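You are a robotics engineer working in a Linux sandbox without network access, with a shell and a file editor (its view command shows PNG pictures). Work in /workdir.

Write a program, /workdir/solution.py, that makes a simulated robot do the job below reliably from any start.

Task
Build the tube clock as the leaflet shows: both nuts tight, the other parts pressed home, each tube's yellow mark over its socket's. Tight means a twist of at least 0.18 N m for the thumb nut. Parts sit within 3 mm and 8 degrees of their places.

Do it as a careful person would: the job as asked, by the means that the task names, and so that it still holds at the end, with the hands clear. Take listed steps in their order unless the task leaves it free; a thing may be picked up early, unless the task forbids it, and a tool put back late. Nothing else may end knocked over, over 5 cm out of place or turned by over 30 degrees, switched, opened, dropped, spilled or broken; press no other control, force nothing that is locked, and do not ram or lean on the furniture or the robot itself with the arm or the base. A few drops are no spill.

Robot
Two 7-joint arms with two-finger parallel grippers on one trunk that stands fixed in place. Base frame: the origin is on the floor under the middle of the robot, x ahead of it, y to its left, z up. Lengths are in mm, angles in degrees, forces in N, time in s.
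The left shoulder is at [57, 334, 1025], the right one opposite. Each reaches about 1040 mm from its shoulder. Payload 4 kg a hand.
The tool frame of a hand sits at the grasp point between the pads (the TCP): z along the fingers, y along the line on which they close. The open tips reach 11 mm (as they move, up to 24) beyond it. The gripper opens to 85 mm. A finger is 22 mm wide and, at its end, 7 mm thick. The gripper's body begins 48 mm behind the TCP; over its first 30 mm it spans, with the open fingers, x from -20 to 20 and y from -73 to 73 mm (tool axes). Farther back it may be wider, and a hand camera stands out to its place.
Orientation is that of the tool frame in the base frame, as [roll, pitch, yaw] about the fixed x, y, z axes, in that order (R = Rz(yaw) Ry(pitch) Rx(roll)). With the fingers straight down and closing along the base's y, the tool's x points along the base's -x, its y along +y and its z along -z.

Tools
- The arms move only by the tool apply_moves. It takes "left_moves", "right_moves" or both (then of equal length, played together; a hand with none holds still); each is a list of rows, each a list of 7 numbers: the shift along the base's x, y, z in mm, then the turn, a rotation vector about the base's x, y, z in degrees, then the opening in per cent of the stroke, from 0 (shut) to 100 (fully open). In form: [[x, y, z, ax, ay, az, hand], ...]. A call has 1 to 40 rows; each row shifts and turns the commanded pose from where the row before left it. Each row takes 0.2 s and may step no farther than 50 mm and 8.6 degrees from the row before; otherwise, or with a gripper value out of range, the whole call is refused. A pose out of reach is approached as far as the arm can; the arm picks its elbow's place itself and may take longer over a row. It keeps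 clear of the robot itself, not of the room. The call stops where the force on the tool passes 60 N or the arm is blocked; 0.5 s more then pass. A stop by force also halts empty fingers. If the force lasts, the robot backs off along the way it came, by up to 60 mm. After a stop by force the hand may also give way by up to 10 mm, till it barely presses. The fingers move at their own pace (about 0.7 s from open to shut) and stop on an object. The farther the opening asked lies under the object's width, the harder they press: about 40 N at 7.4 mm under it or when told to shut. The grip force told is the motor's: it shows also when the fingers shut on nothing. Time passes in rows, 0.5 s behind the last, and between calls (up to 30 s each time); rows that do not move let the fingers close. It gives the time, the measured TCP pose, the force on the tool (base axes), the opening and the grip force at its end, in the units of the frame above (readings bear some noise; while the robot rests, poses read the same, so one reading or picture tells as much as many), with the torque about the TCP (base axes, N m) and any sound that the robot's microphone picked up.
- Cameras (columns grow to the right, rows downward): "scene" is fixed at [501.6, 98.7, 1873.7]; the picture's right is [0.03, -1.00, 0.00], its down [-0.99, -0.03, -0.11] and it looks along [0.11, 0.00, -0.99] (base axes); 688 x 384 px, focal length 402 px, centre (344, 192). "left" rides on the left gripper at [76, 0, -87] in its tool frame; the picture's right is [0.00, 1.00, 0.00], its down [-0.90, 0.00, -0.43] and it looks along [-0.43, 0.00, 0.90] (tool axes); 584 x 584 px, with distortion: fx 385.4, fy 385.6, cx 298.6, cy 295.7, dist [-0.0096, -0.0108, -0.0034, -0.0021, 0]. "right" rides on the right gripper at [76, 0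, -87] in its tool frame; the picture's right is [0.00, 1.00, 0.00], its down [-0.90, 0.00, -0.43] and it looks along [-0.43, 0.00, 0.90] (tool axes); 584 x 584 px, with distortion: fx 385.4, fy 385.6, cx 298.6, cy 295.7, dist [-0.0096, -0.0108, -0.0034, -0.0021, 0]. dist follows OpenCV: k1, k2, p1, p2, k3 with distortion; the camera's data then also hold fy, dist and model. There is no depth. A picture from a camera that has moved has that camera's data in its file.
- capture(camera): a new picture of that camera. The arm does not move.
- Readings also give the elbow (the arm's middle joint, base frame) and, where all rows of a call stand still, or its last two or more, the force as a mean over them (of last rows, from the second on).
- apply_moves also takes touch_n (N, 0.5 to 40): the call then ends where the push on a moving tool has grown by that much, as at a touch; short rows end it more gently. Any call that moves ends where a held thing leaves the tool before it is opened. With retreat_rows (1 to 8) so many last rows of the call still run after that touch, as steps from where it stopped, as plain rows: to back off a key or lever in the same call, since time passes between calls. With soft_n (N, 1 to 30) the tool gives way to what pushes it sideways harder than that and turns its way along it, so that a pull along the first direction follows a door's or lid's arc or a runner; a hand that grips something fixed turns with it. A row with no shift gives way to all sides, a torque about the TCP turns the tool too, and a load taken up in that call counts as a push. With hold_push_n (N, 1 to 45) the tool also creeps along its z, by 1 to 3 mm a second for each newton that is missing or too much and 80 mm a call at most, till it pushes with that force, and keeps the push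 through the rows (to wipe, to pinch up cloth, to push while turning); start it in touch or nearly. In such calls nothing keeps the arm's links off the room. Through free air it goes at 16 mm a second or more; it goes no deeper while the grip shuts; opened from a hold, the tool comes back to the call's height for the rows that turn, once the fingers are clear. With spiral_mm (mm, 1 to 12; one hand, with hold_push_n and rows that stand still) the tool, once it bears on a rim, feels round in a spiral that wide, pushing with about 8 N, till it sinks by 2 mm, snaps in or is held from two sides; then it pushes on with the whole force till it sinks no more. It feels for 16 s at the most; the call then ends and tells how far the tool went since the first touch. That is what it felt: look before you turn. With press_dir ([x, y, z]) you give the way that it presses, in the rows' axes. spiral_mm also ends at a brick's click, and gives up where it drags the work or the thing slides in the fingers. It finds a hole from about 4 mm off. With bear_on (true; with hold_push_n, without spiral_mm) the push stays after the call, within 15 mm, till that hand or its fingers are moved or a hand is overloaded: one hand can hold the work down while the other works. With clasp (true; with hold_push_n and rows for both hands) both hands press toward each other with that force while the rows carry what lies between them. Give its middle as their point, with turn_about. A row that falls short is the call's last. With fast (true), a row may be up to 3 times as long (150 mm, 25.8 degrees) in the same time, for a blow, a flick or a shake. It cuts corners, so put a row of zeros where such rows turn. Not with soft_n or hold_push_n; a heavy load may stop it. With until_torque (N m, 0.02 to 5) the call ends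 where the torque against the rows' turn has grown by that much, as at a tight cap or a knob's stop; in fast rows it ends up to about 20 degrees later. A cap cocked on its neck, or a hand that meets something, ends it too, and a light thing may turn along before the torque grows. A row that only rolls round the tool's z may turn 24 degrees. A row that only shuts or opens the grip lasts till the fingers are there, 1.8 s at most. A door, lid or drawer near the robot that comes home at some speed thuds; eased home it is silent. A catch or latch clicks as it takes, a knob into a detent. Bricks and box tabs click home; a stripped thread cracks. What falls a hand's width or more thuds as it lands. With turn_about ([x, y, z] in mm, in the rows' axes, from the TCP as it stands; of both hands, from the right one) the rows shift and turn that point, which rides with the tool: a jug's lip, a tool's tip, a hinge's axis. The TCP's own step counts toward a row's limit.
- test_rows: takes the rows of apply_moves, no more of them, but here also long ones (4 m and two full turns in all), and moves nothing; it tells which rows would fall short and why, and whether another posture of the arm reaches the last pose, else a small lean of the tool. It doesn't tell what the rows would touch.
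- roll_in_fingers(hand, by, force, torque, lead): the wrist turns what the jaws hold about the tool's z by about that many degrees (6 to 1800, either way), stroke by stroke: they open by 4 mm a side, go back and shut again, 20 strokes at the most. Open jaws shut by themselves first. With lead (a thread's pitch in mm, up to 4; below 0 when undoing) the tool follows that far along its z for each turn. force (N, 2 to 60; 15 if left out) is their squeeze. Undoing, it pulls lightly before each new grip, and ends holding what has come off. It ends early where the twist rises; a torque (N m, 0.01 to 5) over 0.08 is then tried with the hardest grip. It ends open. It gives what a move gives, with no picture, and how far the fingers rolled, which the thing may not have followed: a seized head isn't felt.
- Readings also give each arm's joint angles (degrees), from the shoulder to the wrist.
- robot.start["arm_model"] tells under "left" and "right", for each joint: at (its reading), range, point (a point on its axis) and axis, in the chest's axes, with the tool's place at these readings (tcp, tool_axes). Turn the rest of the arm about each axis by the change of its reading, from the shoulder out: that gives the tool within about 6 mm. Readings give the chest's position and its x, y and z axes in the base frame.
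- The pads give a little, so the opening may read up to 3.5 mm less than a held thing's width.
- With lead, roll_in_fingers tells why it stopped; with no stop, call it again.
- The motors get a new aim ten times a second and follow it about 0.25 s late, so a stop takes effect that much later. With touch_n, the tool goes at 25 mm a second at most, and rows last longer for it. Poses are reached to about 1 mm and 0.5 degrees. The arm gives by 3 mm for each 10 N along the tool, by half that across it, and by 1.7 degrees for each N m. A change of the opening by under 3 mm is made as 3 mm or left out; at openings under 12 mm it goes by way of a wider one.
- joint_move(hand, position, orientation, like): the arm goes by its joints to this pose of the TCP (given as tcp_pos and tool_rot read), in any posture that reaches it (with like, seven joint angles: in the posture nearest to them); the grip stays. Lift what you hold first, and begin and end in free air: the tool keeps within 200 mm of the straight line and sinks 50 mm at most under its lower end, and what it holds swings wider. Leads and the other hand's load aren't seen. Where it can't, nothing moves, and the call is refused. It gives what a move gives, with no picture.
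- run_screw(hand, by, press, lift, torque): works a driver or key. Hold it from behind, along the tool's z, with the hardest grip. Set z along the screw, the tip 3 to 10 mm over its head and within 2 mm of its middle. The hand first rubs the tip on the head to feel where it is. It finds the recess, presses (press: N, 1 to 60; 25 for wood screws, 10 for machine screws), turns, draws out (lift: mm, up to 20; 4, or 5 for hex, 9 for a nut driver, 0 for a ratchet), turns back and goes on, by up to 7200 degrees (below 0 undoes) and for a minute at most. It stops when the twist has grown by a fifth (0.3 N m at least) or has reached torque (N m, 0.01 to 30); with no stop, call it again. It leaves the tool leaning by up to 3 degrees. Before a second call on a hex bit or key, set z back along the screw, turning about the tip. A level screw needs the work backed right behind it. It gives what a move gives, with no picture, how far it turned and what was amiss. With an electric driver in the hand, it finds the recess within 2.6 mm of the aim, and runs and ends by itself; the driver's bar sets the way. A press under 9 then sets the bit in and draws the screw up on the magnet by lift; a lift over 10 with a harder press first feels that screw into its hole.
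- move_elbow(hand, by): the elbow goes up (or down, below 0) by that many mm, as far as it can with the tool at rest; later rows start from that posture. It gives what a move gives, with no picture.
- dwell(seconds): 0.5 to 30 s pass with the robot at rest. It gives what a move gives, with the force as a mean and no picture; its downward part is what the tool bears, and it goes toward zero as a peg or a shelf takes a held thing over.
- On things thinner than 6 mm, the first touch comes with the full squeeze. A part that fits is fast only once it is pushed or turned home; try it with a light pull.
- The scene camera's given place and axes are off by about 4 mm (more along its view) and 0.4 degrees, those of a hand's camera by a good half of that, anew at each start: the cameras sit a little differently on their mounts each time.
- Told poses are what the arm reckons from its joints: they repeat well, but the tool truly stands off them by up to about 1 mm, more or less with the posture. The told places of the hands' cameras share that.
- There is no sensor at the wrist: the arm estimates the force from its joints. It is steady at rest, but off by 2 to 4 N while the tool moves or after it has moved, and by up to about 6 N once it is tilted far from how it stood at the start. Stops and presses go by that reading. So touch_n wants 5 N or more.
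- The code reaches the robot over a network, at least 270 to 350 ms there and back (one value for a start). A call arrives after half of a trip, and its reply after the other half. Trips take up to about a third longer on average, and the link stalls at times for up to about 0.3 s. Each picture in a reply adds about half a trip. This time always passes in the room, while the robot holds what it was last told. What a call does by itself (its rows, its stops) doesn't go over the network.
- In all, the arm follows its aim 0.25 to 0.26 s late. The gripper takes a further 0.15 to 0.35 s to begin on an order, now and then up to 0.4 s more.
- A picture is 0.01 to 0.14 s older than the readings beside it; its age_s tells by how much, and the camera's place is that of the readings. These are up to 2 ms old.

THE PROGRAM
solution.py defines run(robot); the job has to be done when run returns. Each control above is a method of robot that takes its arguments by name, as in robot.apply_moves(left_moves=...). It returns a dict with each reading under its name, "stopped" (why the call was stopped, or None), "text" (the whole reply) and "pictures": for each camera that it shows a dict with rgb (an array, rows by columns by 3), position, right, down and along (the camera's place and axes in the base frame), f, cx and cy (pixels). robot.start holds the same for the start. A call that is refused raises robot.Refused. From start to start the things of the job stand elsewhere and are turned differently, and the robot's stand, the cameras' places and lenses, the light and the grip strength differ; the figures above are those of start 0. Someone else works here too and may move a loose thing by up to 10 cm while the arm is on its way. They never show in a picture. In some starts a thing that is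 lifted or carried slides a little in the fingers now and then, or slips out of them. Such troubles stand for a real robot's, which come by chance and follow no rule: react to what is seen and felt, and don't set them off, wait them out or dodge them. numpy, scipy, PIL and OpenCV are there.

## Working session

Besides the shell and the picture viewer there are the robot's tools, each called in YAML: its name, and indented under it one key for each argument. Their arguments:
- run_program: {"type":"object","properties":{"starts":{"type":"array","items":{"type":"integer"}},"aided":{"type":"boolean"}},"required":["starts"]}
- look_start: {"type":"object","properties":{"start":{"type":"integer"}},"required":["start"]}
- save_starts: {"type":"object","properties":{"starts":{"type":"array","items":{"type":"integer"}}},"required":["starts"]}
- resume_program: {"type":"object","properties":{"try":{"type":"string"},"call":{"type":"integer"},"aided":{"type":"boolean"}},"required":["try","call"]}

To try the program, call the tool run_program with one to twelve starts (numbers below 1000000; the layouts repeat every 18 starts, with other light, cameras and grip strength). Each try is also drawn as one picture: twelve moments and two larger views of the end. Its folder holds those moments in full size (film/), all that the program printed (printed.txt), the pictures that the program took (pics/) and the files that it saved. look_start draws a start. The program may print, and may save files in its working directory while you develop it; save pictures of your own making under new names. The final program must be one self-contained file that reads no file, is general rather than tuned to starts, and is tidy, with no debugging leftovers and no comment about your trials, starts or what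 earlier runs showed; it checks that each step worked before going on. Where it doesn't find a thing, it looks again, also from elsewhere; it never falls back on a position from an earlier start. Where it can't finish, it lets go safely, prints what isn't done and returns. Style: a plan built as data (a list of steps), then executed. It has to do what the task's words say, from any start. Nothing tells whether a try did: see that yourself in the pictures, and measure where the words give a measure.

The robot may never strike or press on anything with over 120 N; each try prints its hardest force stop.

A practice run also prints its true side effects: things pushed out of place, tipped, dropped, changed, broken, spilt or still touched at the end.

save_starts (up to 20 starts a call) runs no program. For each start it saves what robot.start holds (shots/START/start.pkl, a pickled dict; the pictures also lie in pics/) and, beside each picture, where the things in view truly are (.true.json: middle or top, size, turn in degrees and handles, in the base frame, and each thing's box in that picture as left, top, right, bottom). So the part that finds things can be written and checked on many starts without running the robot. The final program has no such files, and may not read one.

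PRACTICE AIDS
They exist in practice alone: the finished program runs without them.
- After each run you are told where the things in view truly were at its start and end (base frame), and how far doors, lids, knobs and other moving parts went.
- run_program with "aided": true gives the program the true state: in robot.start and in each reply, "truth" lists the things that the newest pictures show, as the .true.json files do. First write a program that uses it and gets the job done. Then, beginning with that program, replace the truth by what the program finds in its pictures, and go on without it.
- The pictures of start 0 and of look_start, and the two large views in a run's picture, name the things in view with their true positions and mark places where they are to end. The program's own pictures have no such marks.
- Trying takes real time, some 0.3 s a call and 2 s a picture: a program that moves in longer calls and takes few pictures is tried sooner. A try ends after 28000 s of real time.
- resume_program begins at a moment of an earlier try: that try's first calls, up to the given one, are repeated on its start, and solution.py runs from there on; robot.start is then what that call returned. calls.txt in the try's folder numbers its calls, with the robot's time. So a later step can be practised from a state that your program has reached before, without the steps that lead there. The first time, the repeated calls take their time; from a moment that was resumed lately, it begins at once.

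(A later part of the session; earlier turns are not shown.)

run_program:
  starts: [100,104,90,91,92,93,94,96,97,98]

```text
start 100: the program ran to its end; ended at 1954 s after 743 calls; force stops 0; side effects: none; picture: runs/036_start100/film.png
truly, at the start (base frame, mm): cover plate middle [767.0, -220.0, 776.0], turned -90.0 degrees; driver module middle [810.0, 47.0, 770.0], turned 104.0 degrees; timer module middle [563.0, -18.0, 769.0], turned 162.0 degrees; power module middle [558.0, -286.0, 773.0], turned -67.0 degrees; thumb nut middle [697.0, -273.0, 769.0], turned 64.0 degrees; setting knob middle [701.0, -397.0, 758.0], turned 11.0 degrees; colon lamp middle [612.0, 264.0, 793.0], turned -90.0 degrees; thumb nut middle [822.0, -35.0, 762.0], turned -72.0 degrees; setting knob middle [617.0, -310.0, 770.0], turned -31.0 degrees; colon lamp middle [682.0, 264.0, 793.0], turned -90.0 degrees; number tube middle [597.0, 183.0, 772.0], turned -107.0 degrees; number tube middle [654.0, 346.0, 772.0], turned -15.0 degrees; number tube middle [578.0, 434.0, 772.0], turned 142.0 degrees; number tube middle [759.0, 492.0, 760.0], turned -118.0 degrees; number tube middle [711.0, 327.0, 772.0], turned 173.0 degrees; number tube middle [680.0, 216.0, 772.0], turned -111.0 degrees
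truly, at the end (base frame, mm): cover plate middle [711.0, 48.0, 822.0], turned -90.0 degrees; driver module middle [711.0, 112.0, 802.0], turned -90.0 degrees; timer module middle [712.0, 49.0, 802.0], turned -90.0 degrees; power module middle [712.0, -14.0, 805.0], turned -90.0 degrees; thumb nut middle [711.0, 157.0, 832.0], turned 156.0 degrees; setting knob middle [712.0, 18.0, 835.0], turned -56.0 degrees; colon lamp middle [654.0, 93.0, 821.0], turned 142.0 degrees; thumb nut middle [712.0, -59.0, 832.0], turned -98.0 degrees; setting knob middle [711.0, 80.0, 835.0], turned 95.0 degrees; colon lamp middle [655.0, 5.0, 821.0], turned -118.0 degrees; number tube middle [655.0, 63.0, 829.0], turned -90.0 degrees; number tube middle [655.0, -54.0, 829.0], turned -88.0 degrees; number tube middle [654.0, 122.0, 829.0], turned -89.0 degrees; number tube middle [654.0, 151.0, 829.0], turned -89.0 degrees; number tube middle [655.0, 34.0, 829.0], turned -92.0 degrees; number tube middle [655.0, -25.0, 829.0], turned -89.0 degrees
653 s, thumb nut 2: the fingers missed the nut
1375 s, tube 2: the tube has shifted in the fingers
1694 s, tube 4: the tube has shifted in the fingers
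The clock is built.

start 104: the program ran to its end; ended at 1776 s after 641 calls; force stops 0; side effects: none; picture: runs/036_start104/film.png
truly, at the start (base frame, mm): cover plate middle [717.0, -270.0, 776.0], turned -90.0 degrees; driver module middle [540.0, -200.0, 770.0], turned 9.0 degrees; timer module middle [530.0, -63.0, 769.0], turned 13.0 degrees; power module middle [650.0, -207.0, 773.0], turned -128.0 degrees; thumb nut middle [575.0, -156.0, 769.0], turned 0.0 degrees; setting knob middle [564.0, -409.0, 770.0], turned 15.0 degrees; colon lamp middle [562.0, 214.0, 793.0], turned -90.0 degrees; thumb nut middle [520.0, -291.0, 769.0], turned 166.0 degrees; setting knob middle [514.0, -366.0, 770.0], turned 99.0 degrees; colon lamp middle [632.0, 214.0, 793.0], turned -90.0 degrees; number tube middle [711.0, 162.0, 772.0], turned 175.0 degrees; number tube middle [730.0, 317.0, 772.0], turned -38.0 degrees; number tube middle [557.0, 143.0, 772.0], turned -179.0 degrees; number tube middle [598.0, 322.0, 772.0], turned 159.0 degrees; number tube middle [709.0, 241.0, 772.0], turned -73.0 degrees; number tube middle [580.0, 369.0, 784.0], turned -84.0 degrees
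truly, at the end (base frame, mm): cover plate middle [690.0, 1.0, 822.0], turned -90.0 degrees; driver module middle [690.0, 63.0, 802.0], turned -90.0 degrees; timer module middle [690.0, 0.0, 802.0], turned -90.0 degrees; power module middle [690.0, -63.0, 805.0], turned -90.0 degrees; thumb nut middle [690.0, 108.0, 832.0], turned -84.0 degrees; setting knob middle [690.0, -31.0, 835.0], turned -137.0 degrees; colon lamp middle [633.0, 44.0, 821.0], turned -23.0 degrees; thumb nut middle [690.0, -108.0, 832.0], turned 109.0 degrees; setting knob middle [690.0, 31.0, 835.0], turned -56.0 degrees; colon lamp middle [633.0, -44.0, 821.0], turned 147.0 degrees; number tube middle [633.0, -73.0, 829.0], turned -89.0 degrees; number tube middle [633.0, 74.0, 829.0], turned -94.0 degrees; number tube middle [633.0, 15.0, 829.0], turned -88.0 degrees; number tube middle [633.0, -102.0, 829.0], turned -91.0 degrees; number tube middle [633.0, 103.0, 829.0], turned -93.0 degrees; number tube middle [633.0, -14.0, 829.0], turned -88.0 degrees
The clock is built.

start 90: the program ran to its end; ended at 1802 s after 657 calls; force stops 0; side effects: none; picture: runs/036_start90/film.png
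truly, at the start (base frame, mm): cover plate middle [717.0, -220.0, 776.0], turned -90.0 degrees; driver module middle [610.0, -171.0, 770.0], turned -132.0 degrees; timer module middle [796.0, -26.0, 757.0], turned 5.0 degrees; power module middle [535.0, -155.0, 773.0], turned 156.0 degrees; thumb nut middle [544.0, -87.0, 769.0], turned 25.0 degrees; setting knob middle [532.0, -237.0, 770.0], turned 96.0 degrees; colon lamp middle [562.0, 264.0, 793.0], turned -90.0 degrees; thumb nut middle [660.0, -343.0, 769.0], turned 175.0 degrees; setting knob middle [593.0, -112.0, 770.0], turned 140.0 degrees; colon lamp middle [632.0, 264.0, 793.0], turned -90.0 degrees; number tube middle [554.0, 184.0, 772.0], turned -118.0 degrees; number tube middle [674.0, 384.0, 772.0], turned -175.0 degrees; number tube middle [733.0, 382.0, 772.0], turned -148.0 degrees; number tube middle [749.0, 223.0, 772.0], turned 175.0 degrees; number tube middle [632.0, 529.0, 760.0], turned 58.0 degrees; number tube middle [791.0, 179.0, 766.0], turned -3.0 degrees
truly, at the end (base frame, mm): cover plate middle [689.0, 51.0, 822.0], turned -90.0 degrees; driver module middle [689.0, 113.0, 802.0], turned -90.0 degrees; timer module middle [689.0, 50.0, 802.0], turned -90.0 degrees; power module middle [689.0, -13.0, 805.0], turned -90.0 degrees; thumb nut middle [689.0, 158.0, 832.0], turned 122.0 degrees; setting knob middle [689.0, 19.0, 835.0], turned 39.0 degrees; colon lamp middle [632.0, 94.0, 821.0], turned 14.0 degrees; thumb nut middle [689.0, -58.0, 832.0], turned 33.0 degrees; setting knob middle [689.0, 81.0, 835.0], turned 56.0 degrees; colon lamp middle [632.0, 6.0, 821.0], turned 47.0 degrees; number tube middle [632.0, 153.0, 829.0], turned -89.0 degrees; number tube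 middle [632.0, 65.0, 829.0], turned -92.0 degrees; number tube middle [632.0, 36.0, 829.0], turned -92.0 degrees; number tube middle [632.0, -52.0, 829.0], turned -89.0 degrees; number tube middle [632.0, 124.0, 829.0], turned -92.0 degrees; number tube middle [632.0, -23.0, 829.0], turned -87.0 degrees
truly, parts that move: blue press top turns from 0 (shut) to 20 (open) degrees: 0 at the start, 0 to 0 on the way, 0 at the end
The clock is built.

start 91: the program ran to its end; ended at 1953 s after 720 calls; force stops 0; side effects: none; picture: runs/036_start91/film.png
truly, at the start (base frame, mm): cover plate middle [667.0, -320.0, 776.0], turned -90.0 degrees; driver module middle [510.0, -372.0, 770.0], turned -93.0 degrees; timer module middle [522.0, -251.0, 769.0], turned -93.0 degrees; power module middle [547.0, -469.0, 769.0], turned -126.0 degrees; thumb nut middle [503.0, -129.0, 769.0], turned -89.0 degrees; setting knob middle [568.0, -326.0, 770.0], turned 87.0 degrees; colon lamp middle [512.0, 164.0, 793.0], turned -90.0 degrees; thumb nut middle [496.0, -49.0, 769.0], turned -153.0 degrees; setting knob middle [457.0, -429.0, 770.0], turned -117.0 degrees; colon lamp middle [582.0, 164.0, 793.0], turned -90.0 degrees; number tube middle [682.0, 143.0, 772.0], turned -144.0 degrees; number tube middle [640.0, 208.0, 772.0], turned -135.0 degrees; number tube middle [515.0, 4.0, 772.0], turned 98.0 degrees; number tube middle [628.0, 282.0, 772.0], turned -57.0 degrees; number tube middle [520.0, 86.0, 772.0], turned -158.0 degrees; number tube middle [679.0, 275.0, 772.0], turned -91.0 degrees
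truly, at the end (base frame, mm): cover plate middle [640.0, -49.0, 822.0], turned -90.0 degrees; driver module middle [640.0, 13.0, 802.0], turned -90.0 degrees; timer module middle [639.0, -50.0, 802.0], turned -90.0 degrees; power module middle [639.0, -113.0, 805.0], turned -90.0 degrees; thumb nut middle [639.0, -158.0, 832.0], turned -135.0 degrees; setting knob middle [640.0, -19.0, 835.0], turned 86.0 degrees; colon lamp middle [583.0, -6.0, 821.0], turned 146.0 degrees; thumb nut middle [640.0, 58.0, 832.0], turned -46.0 degrees; setting knob middle [639.0, -81.0, 835.0], turned 134.0 degrees; colon lamp middle [582.0, -94.0, 821.0], turned 30.0 degrees; number tube middle [582.0, -153.0, 829.0], turned -90.0 degrees; number tube middle [583.0, 52.0, 829.0], turned -89.0 degrees; number tube middle [583.0, 23.0, 829.0], turned -91.0 degrees; number tube middle [582.0, -124.0, 829.0], turned -86.0 degrees; number tube middle [582.0, -65.0, 829.0], turned -87.0 degrees; number tube middle [582.0, -36.0, 829.0], turned -94.0 degrees
668 s, thumb nut 2: the nut isn't in the right hand as it should be
1041 s, knob 2: the knob isn't in the right hand as it should be
The clock is built.

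start 92: the program ran to its end; ended at 1978 s after 757 calls; force stops 0; side effects: none; picture: runs/036_start92/film.png
truly, at the start (base frame, mm): cover plate middle [717.0, -170.0, 776.0], turned -90.0 degrees; driver module middle [541.0, 107.0, 770.0], turned 162.0 degrees; timer module middle [599.0, -142.0, 769.0], turned 137.0 degrees; power module middle [612.0, -292.0, 773.0], turned -23.0 degrees; thumb nut middle [504.0, -71.0, 769.0], turned 109.0 degrees; setting knob middle [659.0, -207.0, 770.0], turned 18.0 degrees; colon lamp middle [562.0, 314.0, 793.0], turned -90.0 degrees; thumb nut middle [567.0, 41.0, 769.0], turned 118.0 degrees; setting knob middle [590.0, -212.0, 770.0], turned -4.0 degrees; colon lamp middle [632.0, 314.0, 793.0], turned -90.0 degrees; number tube middle [732.0, 440.0, 772.0], turned -141.0 degrees; number tube middle [522.0, 490.0, 772.0], turned -57.0 degrees; number tube middle [597.0, 256.0, 772.0], turned -135.0 degrees; number tube middle [663.0, 572.0, 760.0], turned 141.0 degrees; number tube middle [747.0, 296.0, 772.0], turned -34.0 degrees; number tube middle [594.0, 516.0, 770.0], turned 114.0 degrees
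truly, at the end (base frame, mm): cover plate middle [689.0, 101.0, 822.0], turned -90.0 degrees; timer module middle [689.0, 100.0, 802.0], turned -90.0 degrees; thumb nut middle [690.0, 208.0, 832.0], turned 82.0 degrees; setting knob middle [689.0, 69.0, 835.0], turned 13.0 degrees; thumb nut middle [689.0, -8.0, 832.0], turned 8.0 degrees; setting knob middle [690.0, 131.0, 835.0], turned 105.0 degrees; colon lamp middle [633.0, 144.0, 821.0], turned -19.0 degrees; number tube middle [632.0, 27.0, 829.0], turned -87.0 degrees; number tube middle [632.0, 115.0, 829.0], turned -90.0 degrees; number tube middle [632.0, 86.0, 829.0], turned -89.0 degrees; number tube middle [633.0, 174.0, 829.0], turned -94.0 degrees; number tube middle [632.0, -2.0, 829.0], turned -89.0 degrees; number tube middle [633.0, 203.0, 829.0], turned -93.0 degrees; blue press top middle [631.0, -393.0, 850.0], turned to 0.0 degrees (shut 0.0, open 20.0); gel bottle cap middle [631.0, -393.0, 836.0], turned 154.0 degrees; hand gel bottle middle [631.0, -393.0, 794.0], turned 154.0 degrees
truly, parts that move: blue press top turns from 0 (shut) to 20 (open) degrees: 0 at the start, 0 to 0 on the way, 0 at the end
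1599 s, tube 5: the fingers missed the tube
1739 s, tube 5: the tube has shifted in the fingers
The clock is built.

start 93: the program ran to its end; ended at 1868 s after 697 calls; force stops 0; side effects: none; picture: runs/036_start93/film.png
truly, at the start (base frame, mm): cover plate middle [767.0, -270.0, 776.0], turned -90.0 degrees; driver module middle [848.0, -15.0, 757.0], turned -80.0 degrees; timer module middle [696.0, -165.0, 769.0], turned 124.0 degrees; power module middle [577.0, -350.0, 773.0], turned 145.0 degrees; thumb nut middle [658.0, -251.0, 769.0], turned -67.0 degrees; setting knob middle [604.0, -9.0, 770.0], turned -114.0 degrees; colon lamp middle [612.0, 214.0, 793.0], turned -90.0 degrees; thumb nut middle [612.0, -164.0, 769.0], turned 162.0 degrees; setting knob middle [600.0, -120.0, 770.0], turned -131.0 degrees; colon lamp middle [682.0, 214.0, 793.0], turned -90.0 degrees; number tube middle [710.0, 421.0, 768.0], turned 66.0 degrees; number tube middle [822.0, 133.0, 768.0], turned 22.0 degrees; number tube middle [573.0, 156.0, 772.0], turned 27.0 degrees; number tube middle [738.0, 240.0, 772.0], turned -66.0 degrees; number tube middle [622.0, 44.0, 772.0], turned -44.0 degrees; number tube middle [584.0, 399.0, 772.0], turned 105.0 degrees
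truly, at the end (base frame, mm): cover plate middle [725.0, -2.0, 822.0], turned -90.0 degrees; driver module middle [726.0, 61.0, 803.0], turned 90.0 degrees; timer module middle [726.0, -1.0, 802.0], turned -90.0 degrees; power module middle [725.0, -64.0, 805.0], turned -90.0 degrees; thumb nut middle [726.0, 107.0, 832.0], turned 133.0 degrees; setting knob middle [726.0, -32.0, 835.0], turned -134.0 degrees; colon lamp middle [669.0, 43.0, 821.0], turned -75.0 degrees; thumb nut middle [725.0, -109.0, 832.0], turned -116.0 degrees; setting knob middle [726.0, 30.0, 835.0], turned -111.0 degrees; colon lamp middle [668.0, -45.0, 821.0], turned -178.0 degrees; number tube middle [669.0, -16.0, 829.0], turned -90.0 degrees; number tube middle [668.0, -104.0, 829.0], turned -90.0 degrees; number tube middle [669.0, 101.0, 829.0], turned -89.0 degrees; number tube middle [669.0, 13.0, 829.0], turned -94.0 degrees; number tube middle [669.0, 72.0, 829.0], turned -89.0 degrees; number tube middle [668.0, -75.0, 829.0], turned -90.0 degrees
truly, parts that move: blue press top turns from 0 (shut) to 20 (open) degrees: 0 at the start, 0 to 0 on the way, 0 at the end
172 s, driver module: the driver isn't fast
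205 s, driver module: the driver doesn't come away
1292 s, tube 2: the tube isn't where it was
The clock is built.

start 94: the program ran to its end; ended at 1728 s after 634 calls; force stops 0; side effects: none; picture: runs/036_start94/film.png
truly, at the start (base frame, mm): cover plate middle [667.0, -270.0, 776.0], turned -90.0 degrees; driver module middle [490.0, -19.0, 770.0], turned -77.0 degrees; timer module middle [469.0, -190.0, 769.0], turned -66.0 degrees; power module middle [475.0, -142.0, 773.0], turned -83.0 degrees; thumb nut middle [462.0, 73.0, 769.0], turned -18.0 degrees; setting knob middle [560.0, -226.0, 770.0], turned -90.0 degrees; colon lamp middle [512.0, 214.0, 793.0], turned -90.0 degrees; thumb nut middle [502.0, -367.0, 769.0], turned 109.0 degrees; setting knob middle [453.0, -357.0, 770.0], turned -66.0 degrees; colon lamp middle [582.0, 214.0, 793.0], turned -90.0 degrees; number tube middle [547.0, 365.0, 772.0], turned -10.0 degrees; number tube middle [661.0, 161.0, 772.0], turned -115.0 degrees; number tube middle [810.0, -27.0, 760.0], turned 159.0 degrees; number tube middle [660.0, 379.0, 772.0], turned -49.0 degrees; number tube middle [513.0, 131.0, 772.0], turned 57.0 degrees; number tube middle [461.0, 321.0, 771.0], turned -61.0 degrees
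truly, at the end (base frame, mm): cover plate middle [639.0, 0.0, 822.0], turned -90.0 degrees; driver module middle [640.0, 63.0, 802.0], turned -90.0 degrees; timer module middle [639.0, 0.0, 802.0], turned -90.0 degrees; power module middle [639.0, -63.0, 805.0], turned -90.0 degrees; thumb nut middle [640.0, 108.0, 832.0], turned 168.0 degrees; setting knob middle [639.0, 31.0, 835.0], turned 153.0 degrees; colon lamp middle [582.0, 44.0, 821.0], turned 118.0 degrees; thumb nut middle [639.0, -108.0, 832.0], turned -22.0 degrees; setting knob middle [639.0, -31.0, 835.0], turned 72.0 degrees; colon lamp middle [582.0, -44.0, 821.0], turned 132.0 degrees; number tube middle [582.0, -103.0, 829.0], turned -92.0 degrees; number tube middle [582.0, -74.0, 829.0], turned -92.0 degrees; number tube middle [582.0, -15.0, 829.0], turned -91.0 degrees; number tube middle [582.0, 14.0, 829.0], turned -93.0 degrees; number tube middle [583.0, 73.0, 829.0], turned -87.0 degrees; number tube middle [583.0, 102.0, 829.0], turned -87.0 degrees
truly, parts that move: blue press top turns from 0 (shut) to 20 (open) degrees: 0 at the start, 0 to 0 on the way, 0 at the end
The clock is built.

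start 96: the program ran to its end; ended at 2819 s after 1083 calls; force stops 0; side effects: none; picture: runs/036_start96/film.png
truly, at the start (base frame, mm): cover plate middle [717.0, -220.0, 776.0], turned -90.0 degrees; driver module middle [756.0, 90.0, 770.0], turned 37.0 degrees; timer module middle [759.0, -2.0, 769.0], turned 38.0 degrees; power module middle [633.0, -357.0, 773.0], turned -67.0 degrees; thumb nut middle [528.0, 28.0, 769.0], turned -67.0 degrees; setting knob middle [525.0, -73.0, 770.0], turned 165.0 degrees; colon lamp middle [562.0, 264.0, 793.0], turned -90.0 degrees; thumb nut middle [505.0, -194.0, 769.0], turned 4.0 degrees; setting knob middle [589.0, -112.0, 770.0], turned -102.0 degrees; colon lamp middle [632.0, 264.0, 793.0], turned -90.0 degrees; number tube middle [594.0, 375.0, 772.0], turned -170.0 degrees; number tube middle [731.0, 275.0, 772.0], turned -128.0 degrees; number tube middle [512.0, 384.0, 772.0], turned -171.0 degrees; number tube middle [708.0, 352.0, 772.0], turned 74.0 degrees; number tube middle [575.0, 145.0, 772.0], turned -22.0 degrees; number tube middle [668.0, 340.0, 772.0], turned -163.0 degrees
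truly, at the end (base frame, mm): cover plate middle [689.0, 50.0, 822.0], turned -90.0 degrees; thumb nut middle [689.0, 158.0, 832.0], turned -100.0 degrees; setting knob middle [689.0, 81.0, 835.0], turned 173.0 degrees; thumb nut middle [689.0, -58.0, 832.0], turned -43.0 degrees; setting knob middle [689.0, 19.0, 835.0], turned 19.0 degrees; number tube middle [632.0, -24.0, 829.0], turned -90.0 degrees; number tube middle [632.0, 152.0, 829.0], turned -88.0 degrees; number tube middle [632.0, 64.0, 829.0], turned -93.0 degrees; number tube middle [632.0, 123.0, 829.0], turned -92.0 degrees; number tube middle [632.0, 35.0, 829.0], turned -87.0 degrees; number tube middle [656.0, 137.0, 827.0], turned -54.0 degrees; blue press top middle [631.0, -443.0, 850.0], turned to 0.0 degrees (shut 0.0, open 20.0); gel bottle cap middle [631.0, -443.0, 836.0], turned 154.0 degrees; hand gel bottle middle [631.0, -443.0, 794.0], turned 154.0 degrees
truly, parts that move: blue press top turns from 0 (shut) to 20 (open) degrees: 0 at the start, 0 to 0 on the way, 0 at the end
838 s, knob 1: the knob isn't where it was
1306 s, tube 2: the tube isn't fast
1468 s, tube 2: the tube has shifted in the fingers
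1546 s, tube 2: the tube has shifted in the fingers
1650 s, tube 2: the tube doesn't go in
1783 s, tube 3: the tube has shifted in the fingers
2127 s, tube 6: no tube is to be seen
2219 s, tube 6: the tube isn't where it was
2282 s, tube 6: no tube is to be seen
2361 s, tube 6: no tube is to be seen
2433 s, tube 6: no tube is to be seen
2504 s, tube 6: no tube is to be seen
2572 s, tube 6: no tube is to be seen
2649 s, tube 6: no tube is to be seen
2755 s, tube 6: the tube isn't where it was
2775 s, tube 6: the tube isn't where it was
2794 s, tube 6: the tube isn't where it was
2814 s, tube 6: the tube isn't where it was
Giving up, as the step 'tube 6' failed 12 times. Not done: tube 6.

start 97: the program ran to its end; ended at 2076 s after 749 calls; force stops 0; side effects: none; picture: runs/036_start97/film.png
truly, at the start (base frame, mm): cover plate middle [767.0, -220.0, 776.0], turned -90.0 degrees; driver module middle [604.0, -69.0, 770.0], turned -153.0 degrees; timer module middle [578.0, -293.0, 769.0], turned 57.0 degrees; power module middle [625.0, -382.0, 760.0], turned 114.0 degrees; thumb nut middle [613.0, 12.0, 769.0], turned 83.0 degrees; setting knob middle [625.0, -241.0, 770.0], turned -124.0 degrees; colon lamp middle [612.0, 264.0, 793.0], turned -90.0 degrees; thumb nut middle [705.0, -123.0, 769.0], turned -136.0 degrees; setting knob middle [698.0, -343.0, 770.0], turned 94.0 degrees; colon lamp middle [682.0, 264.0, 793.0], turned -90.0 degrees; number tube middle [751.0, 364.0, 772.0], turned -137.0 degrees; number tube middle [855.0, 163.0, 760.0], turned -138.0 degrees; number tube middle [617.0, 74.0, 772.0], turned -94.0 degrees; number tube middle [775.0, 240.0, 772.0], turned -6.0 degrees; number tube middle [566.0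, 163.0, 772.0], turned 13.0 degrees; number tube middle [585.0, 218.0, 772.0], turned 13.0 degrees
truly, at the end (base frame, mm): cover plate middle [709.0, 48.0, 822.0], turned -90.0 degrees; thumb nut middle [709.0, -59.0, 832.0], turned -49.0 degrees; setting knob middle [710.0, 18.0, 835.0], turned -140.0 degrees; thumb nut middle [711.0, 157.0, 832.0], turned -104.0 degrees; setting knob middle [710.0, 80.0, 835.0], turned 173.0 degrees; colon lamp middle [652.0, 6.0, 821.0], turned 25.0 degrees; number tube middle [653.0, 64.0, 829.0], turned -93.0 degrees; number tube middle [652.0, -53.0, 829.0], turned -88.0 degrees; number tube middle [653.0, 123.0, 829.0], turned -91.0 degrees; number tube middle [652.0, -24.0, 829.0], turned -90.0 degrees; number tube middle [654.0, 152.0, 829.0], turned -90.0 degrees; number tube middle [653.0, 35.0, 829.0], turned -87.0 degrees; blue press top middle [681.0, -443.0, 850.0], turned to 0.0 degrees (shut 0.0, open 20.0); gel bottle cap middle [681.0, -443.0, 836.0], turned 154.0 degrees; hand gel bottle middle [681.0, -443.0, 794.0], turned 154.0 degrees
truly, parts that move: blue press top turns from 0 (shut) to 20 (open) degrees: 0 at the start, 0 to 0 on the way, 0 at the end
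1344 s, tube 2: the tube isn't where it was
1431 s, tube 2: the tube has shifted in the fingers
1821 s, tube 5: the tube has shifted in the fingers
The clock is built.

start 98: the program ran to its end; ended at 1785 s after 650 calls; force stops 0; side effects: none; picture: runs/036_start98/film.png
truly, at the start (base frame, mm): cover plate middle [717.0, -220.0, 776.0], turned -90.0 degrees; driver module middle [513.0, 51.0, 770.0], turned -34.0 degrees; timer module middle [539.0, -49.0, 769.0], turned 59.0 degrees; power module middle [647.0, -155.0, 773.0], turned 81.0 degrees; thumb nut middle [771.0, 10.0, 762.0], turned -22.0 degrees; setting knob middle [667.0, -358.0, 770.0], turned 82.0 degrees; colon lamp middle [562.0, 264.0, 793.0], turned -90.0 degrees; thumb nut middle [548.0, -246.0, 769.0], turned 167.0 degrees; setting knob middle [513.0, -328.0, 770.0], turned -94.0 degrees; colon lamp middle [632.0, 264.0, 793.0], turned -90.0 degrees; number tube middle [702.0, 236.0, 772.0], turned -58.0 degrees; number tube middle [698.0, 401.0, 772.0], turned 116.0 degrees; number tube middle [687.0, 341.0, 772.0], turned -129.0 degrees; number tube middle [571.0, 141.0, 772.0], turned -134.0 degrees; number tube middle [652.0, 213.0, 772.0], turned -61.0 degrees; number tube middle [754.0, 93.0, 772.0], turned -99.0 degrees
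truly, at the end (base frame, mm): cover plate middle [690.0, 50.0, 822.0], turned -90.0 degrees; timer module middle [689.0, 50.0, 802.0], turned -90.0 degrees; thumb nut middle [690.0, -58.0, 832.0], turned 170.0 degrees; setting knob middle [689.0, 81.0, 835.0], turned -151.0 degrees; colon lamp middle [632.0, 6.0, 821.0], turned 154.0 degrees; thumb nut middle [689.0, 158.0, 832.0], turned -69.0 degrees; setting knob middle [689.0, 19.0, 835.0], turned 88.0 degrees; colon lamp middle [632.0, 94.0, 821.0], turned -103.0 degrees; number tube middle [632.0, 123.0, 829.0], turned -92.0 degrees; number tube middle [633.0, -24.0, 829.0], turned -89.0 degrees; number tube middle [632.0, 35.0, 829.0], turned -91.0 degrees; number tube middle [633.0, -53.0, 829.0], turned -87.0 degrees; number tube middle [632.0, 64.0, 829.0], turned -92.0 degrees; number tube middle [632.0, 152.0, 829.0], turned -90.0 degrees; blue press top middle [631.0, -443.0, 850.0], turned to 0.0 degrees (shut 0.0, open 20.0); gel bottle cap middle [631.0, -443.0, 836.0], turned 154.0 degrees
truly, parts that move: blue press top turns from 0 (shut) to 20 (open) degrees: 0 at the start, 0 to 0 on the way, 0 at the end
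The clock is built.
```

```bash
cd /workdir; python3 dev/caps.py 036_start93 70 206 6 330
```

```text
253 253
38 89.0 047_right.png [837.3, -10.3, 980.9]
40 91.1 050_right.png [868.6, -5.1, 933.8]
45 99.2 056_right.png [866.7, -3.7, 919.3]
49 113.1 062_right.png [639.0, -285.8, 954.8]
50 113.6 063_left.png [550.0, -6.6, 927.0]
56 123.3 070_left.png [558.4, -54.3, 928.8]
57 123.9 071_right.png [633.2, -332.2, 984.3]
62 138.8 078_left.png [740.3, 154.8, 919.7]
63 139.6 079_right.png [739.6, -153.0, 1030.7]
65 141.9 082_left.png [739.8, 150.3, 914.6]
66 142.6 083_right.png [739.6, -153.0, 1030.7]
68 145.0 085_left.png [741.4, 149.9, 909.9]
69 145.6 086_right.png [739.7, -153.0, 1030.7]
74 155.6 092_left.png [736.3, 151.2, 901.3]
75 156.2 093_right.png [739.5, -153.0, 1030.9]
86 183.0 107_left.png [718.9, 19.4, 1010.1]
88 185.7 109_left.png [718.3, 106.6, 1009.9]
90 191.4 112_left.png [716.4, 121.9, 985.4]
92 193.7 114_left.png [737.4, 152.3, 940.8]
```

View /workdir/pics/a.png

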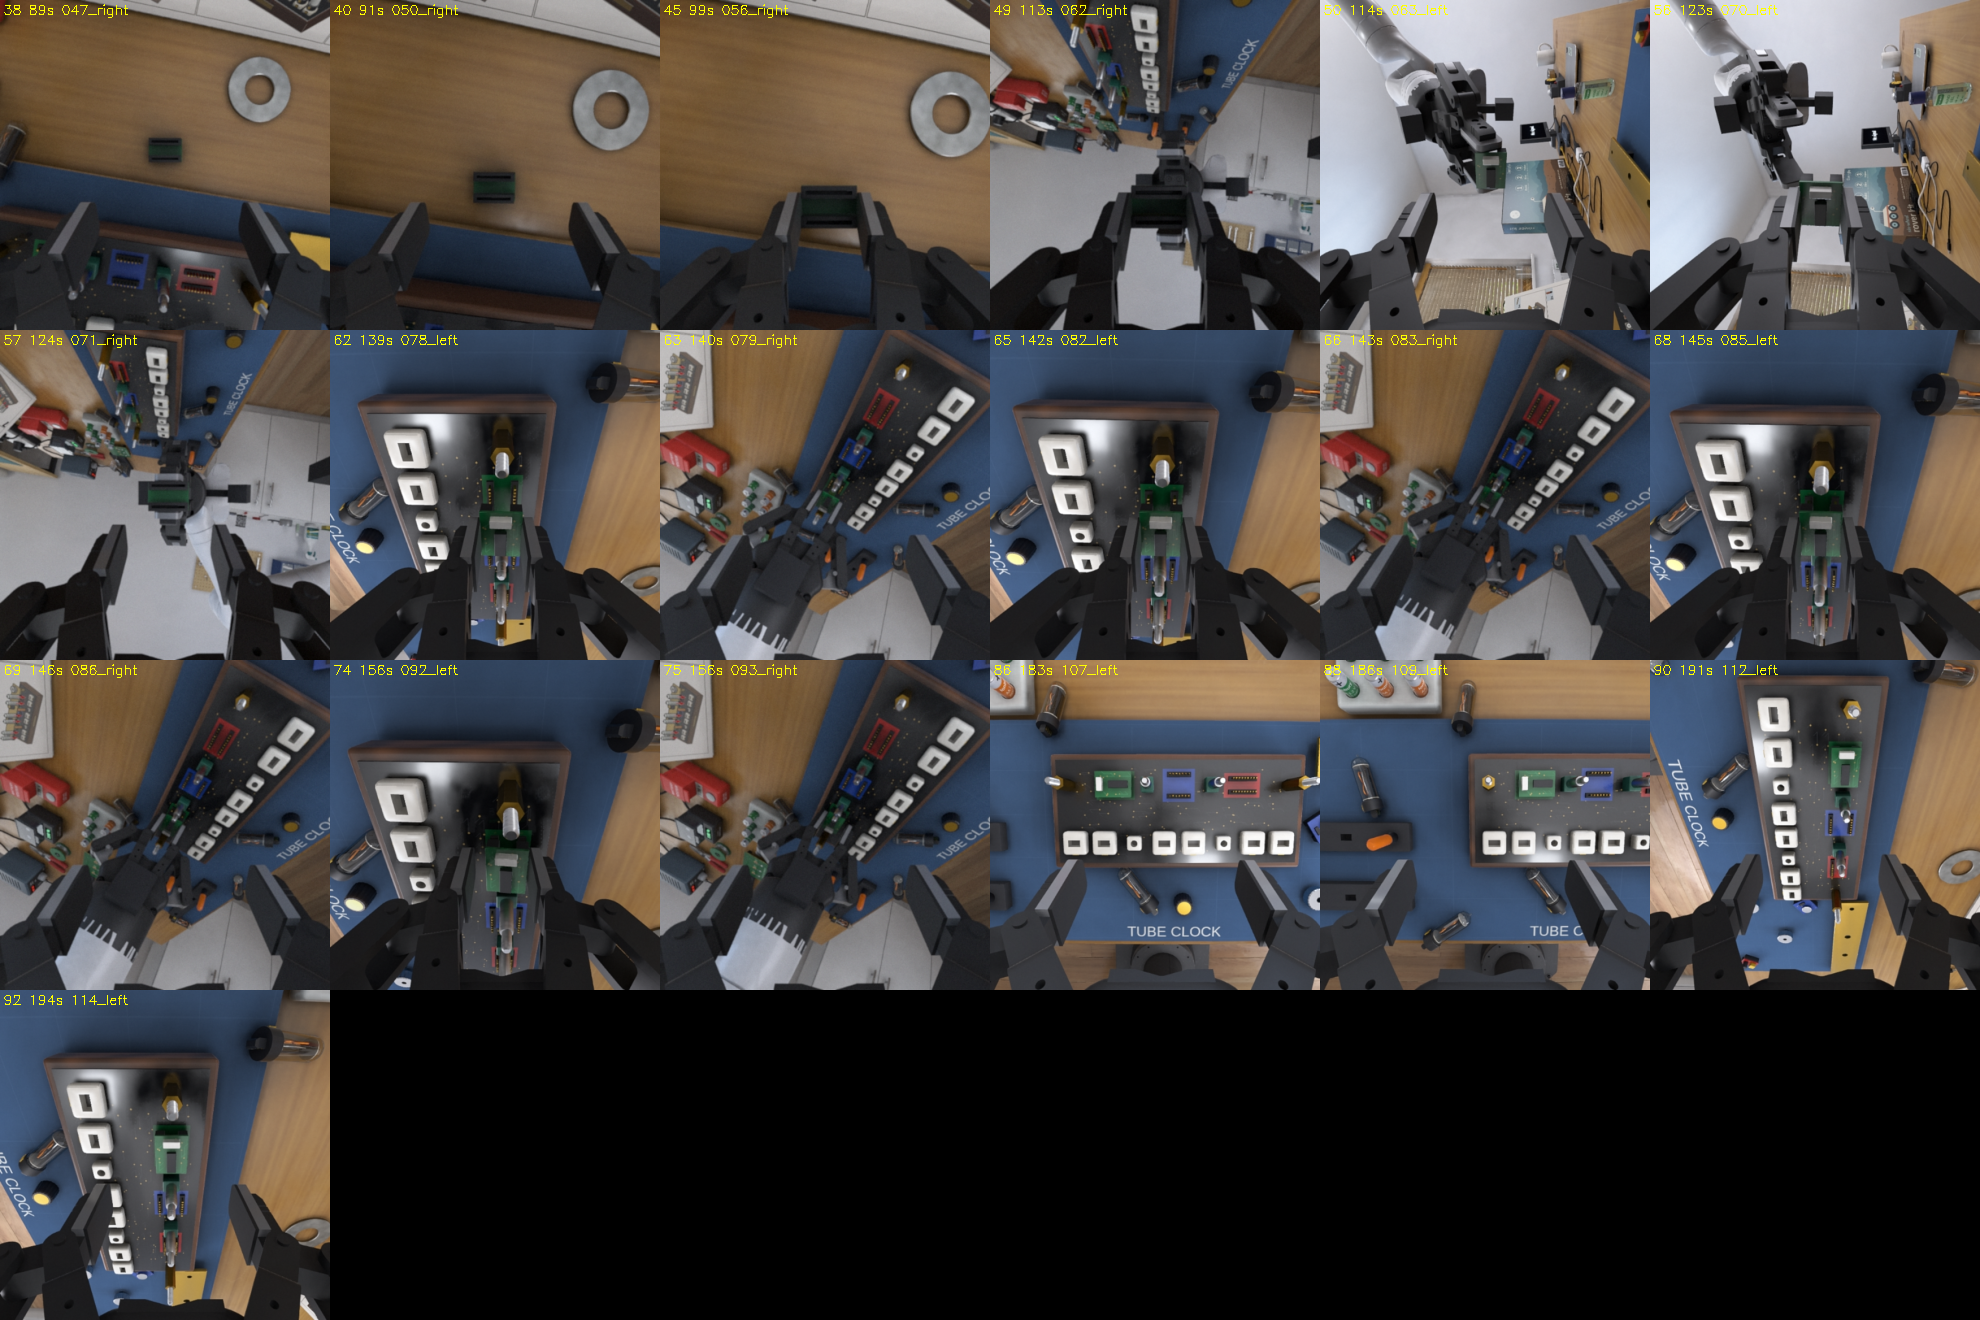

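```bash
cd /workdir; python3 dev/caps.py 036_start96 1255 1400 7 280
```

```text
429 429
407 1265.0 455_right.png [630.7, 169.5, 980.3]
408 1265.8 456_left.png [481.9, 272.8, 892.3]
410 1269.2 458_right.png [631.9, 167.5, 969.9]
411 1270.2 459_left.png [481.9, 272.8, 892.4]
413 1273.2 462_right.png [634.7, 167.3, 964.5]
414 1274.1 463_left.png [481.9, 272.8, 892.4]
419 1286.1 468_right.png [633.4, 168.3, 978.6]
420 1287.0 469_left.png [481.9, 272.8, 892.4]
430 1316.8 479_left.png [613.0, 78.5, 1010.8]
432 1319.6 481_left.png [612.0, 165.5, 1009.1]
435 1329.2 484_right.png [579.4, -530.6, 1060.4]
437 1331.5 486_right.png [579.4, -380.6, 1061.0]
439 1333.9 488_right.png [578.7, -220.6, 1060.3]
441 1336.2 490_right.png [579.0, -60.9, 1060.5]
443 1338.9 492_right.png [769.2, -60.6, 1060.8]
445 1341.2 495_right.png [769.0, -221.2, 1060.8]
447 1343.6 497_right.png [768.8, -380.8, 1060.4]
449 1346.6 499_right.png [769.5, -530.0, 1061.1]
452 1352.5 502_left.png [579.8, 549.6, 1059.8]
454 1355.5 504_left.png [579.0, 391.8, 1060.0]
456 1357.8 506_left.png [578.9, 231.8, 1060.1]
458 1360.2 508_left.png [579.2, 71.6, 1059.8]
460 1363.5 510_left.png [769.0, 70.2, 1060.9]
462 1366.5 512_left.png [769.4, 230.0, 1059.5]
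464 1369.0 514_left.png [769.0, 389.8, 1059.7]
466 1371.5 516_left.png [769.1, 550.0, 1059.9]
```

View /workdir/pics/a.png

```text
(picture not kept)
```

```bash
cd /workdir; python3 dev/caps.py 036_start96 1560 1760 7 280; cp pics/a.png pics/b.png; python3 dev/caps.py 036_start96 2740 2820 4 480
```

```text
429 429
533 1567.2 586_right.png [644.7, 166.9, 988.6]
534 1568.2 587_left.png [456.9, 296.4, 904.4]
536 1572.5 589_right.png [642.9, 168.1, 972.7]
537 1573.5 590_left.png [456.9, 296.4, 904.3]
539 1576.1 592_right.png [644.4, 167.6, 968.3]
540 1576.9 593_left.png [456.8, 296.4, 904.4]
544 1585.4 597_right.png [642.9, 167.4, 976.5]
545 1586.2 598_left.png [456.9, 296.4, 904.3]
547 1589.4 600_right.png [639.4, 167.7, 967.1]
548 1590.2 601_left.png [456.9, 296.4, 904.3]
550 1593.0 603_right.png [642.0, 169.1, 967.0]
551 1593.7 604_left.png [456.8, 296.4, 904.3]
555 1617.2 608_right.png [634.8, 165.3, 967.0]
556 1617.9 609_left.png [456.9, 296.4, 904.3]
558 1621.1 611_right.png [651.4, 165.2, 966.9]
559 1621.9 612_left.png [456.9, 296.4, 904.3]
561 1624.9 614_right.png [649.3, 165.9, 966.5]
562 1625.7 615_left.png [456.9, 296.4, 904.3]
570 1667.3 624_right.png [641.5, 172.8, 983.2]
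571 1668.2 625_left.png [457.5, 296.8, 904.8]
573 1671.7 627_right.png [645.5, 167.1, 972.2]
574 1672.6 628_left.png [457.5, 296.8, 904.8]
576 1676.1 630_right.png [645.9, 166.3, 967.1]
577 1677.0 631_left.png [457.5, 296.8, 904.8]
583 1699.1 637_right.png [639.6, 165.7, 977.3]
584 1700.0 638_left.png [457.5, 296.8, 904.8]
588 1719.4 642_left.png [528.4, 330.9, 968.0]
590 1722.2 644_left.png [544.7, 280.8, 908.5]
595 1731.5 649_left.png [542.3, 275.9, 889.7]
599 1747.1 654_left.png [652.9, -14.9, 919.7]
600 1747.8 655_right.png [539.0, -299.9, 880.6]
606 1758.0 661_right.png [551.7, -252.7, 866.5]
607 1758.6 662_left.png [640.9, 15.1, 963.8]
429 429
1054 2755.4 1117_left.png [808.9, 462.5, 955.6]
1059 2765.9 1122_left.png [832.6, 495.3, 1009.7]
1061 2767.9 1124_left.png [831.8, 585.1, 1009.9]
1063 2775.5 1126_left.png [795.5, 671.9, 982.5]
1069 2786.2 1132_left.png [830.4, 632.9, 1010.0]
1071 2788.1 1134_left.png [808.4, 707.4, 1003.9]
1073 2794.9 1136_left.png [833.2, 645.8, 994.9]
1078 2805.2 1141_left.png [830.2, 604.2, 1010.4]
1080 2808.0 1143_left.png [818.7, 687.7, 1007.6]
1082 2814.4 1145_left.png [832.9, 647.6, 994.4]
```

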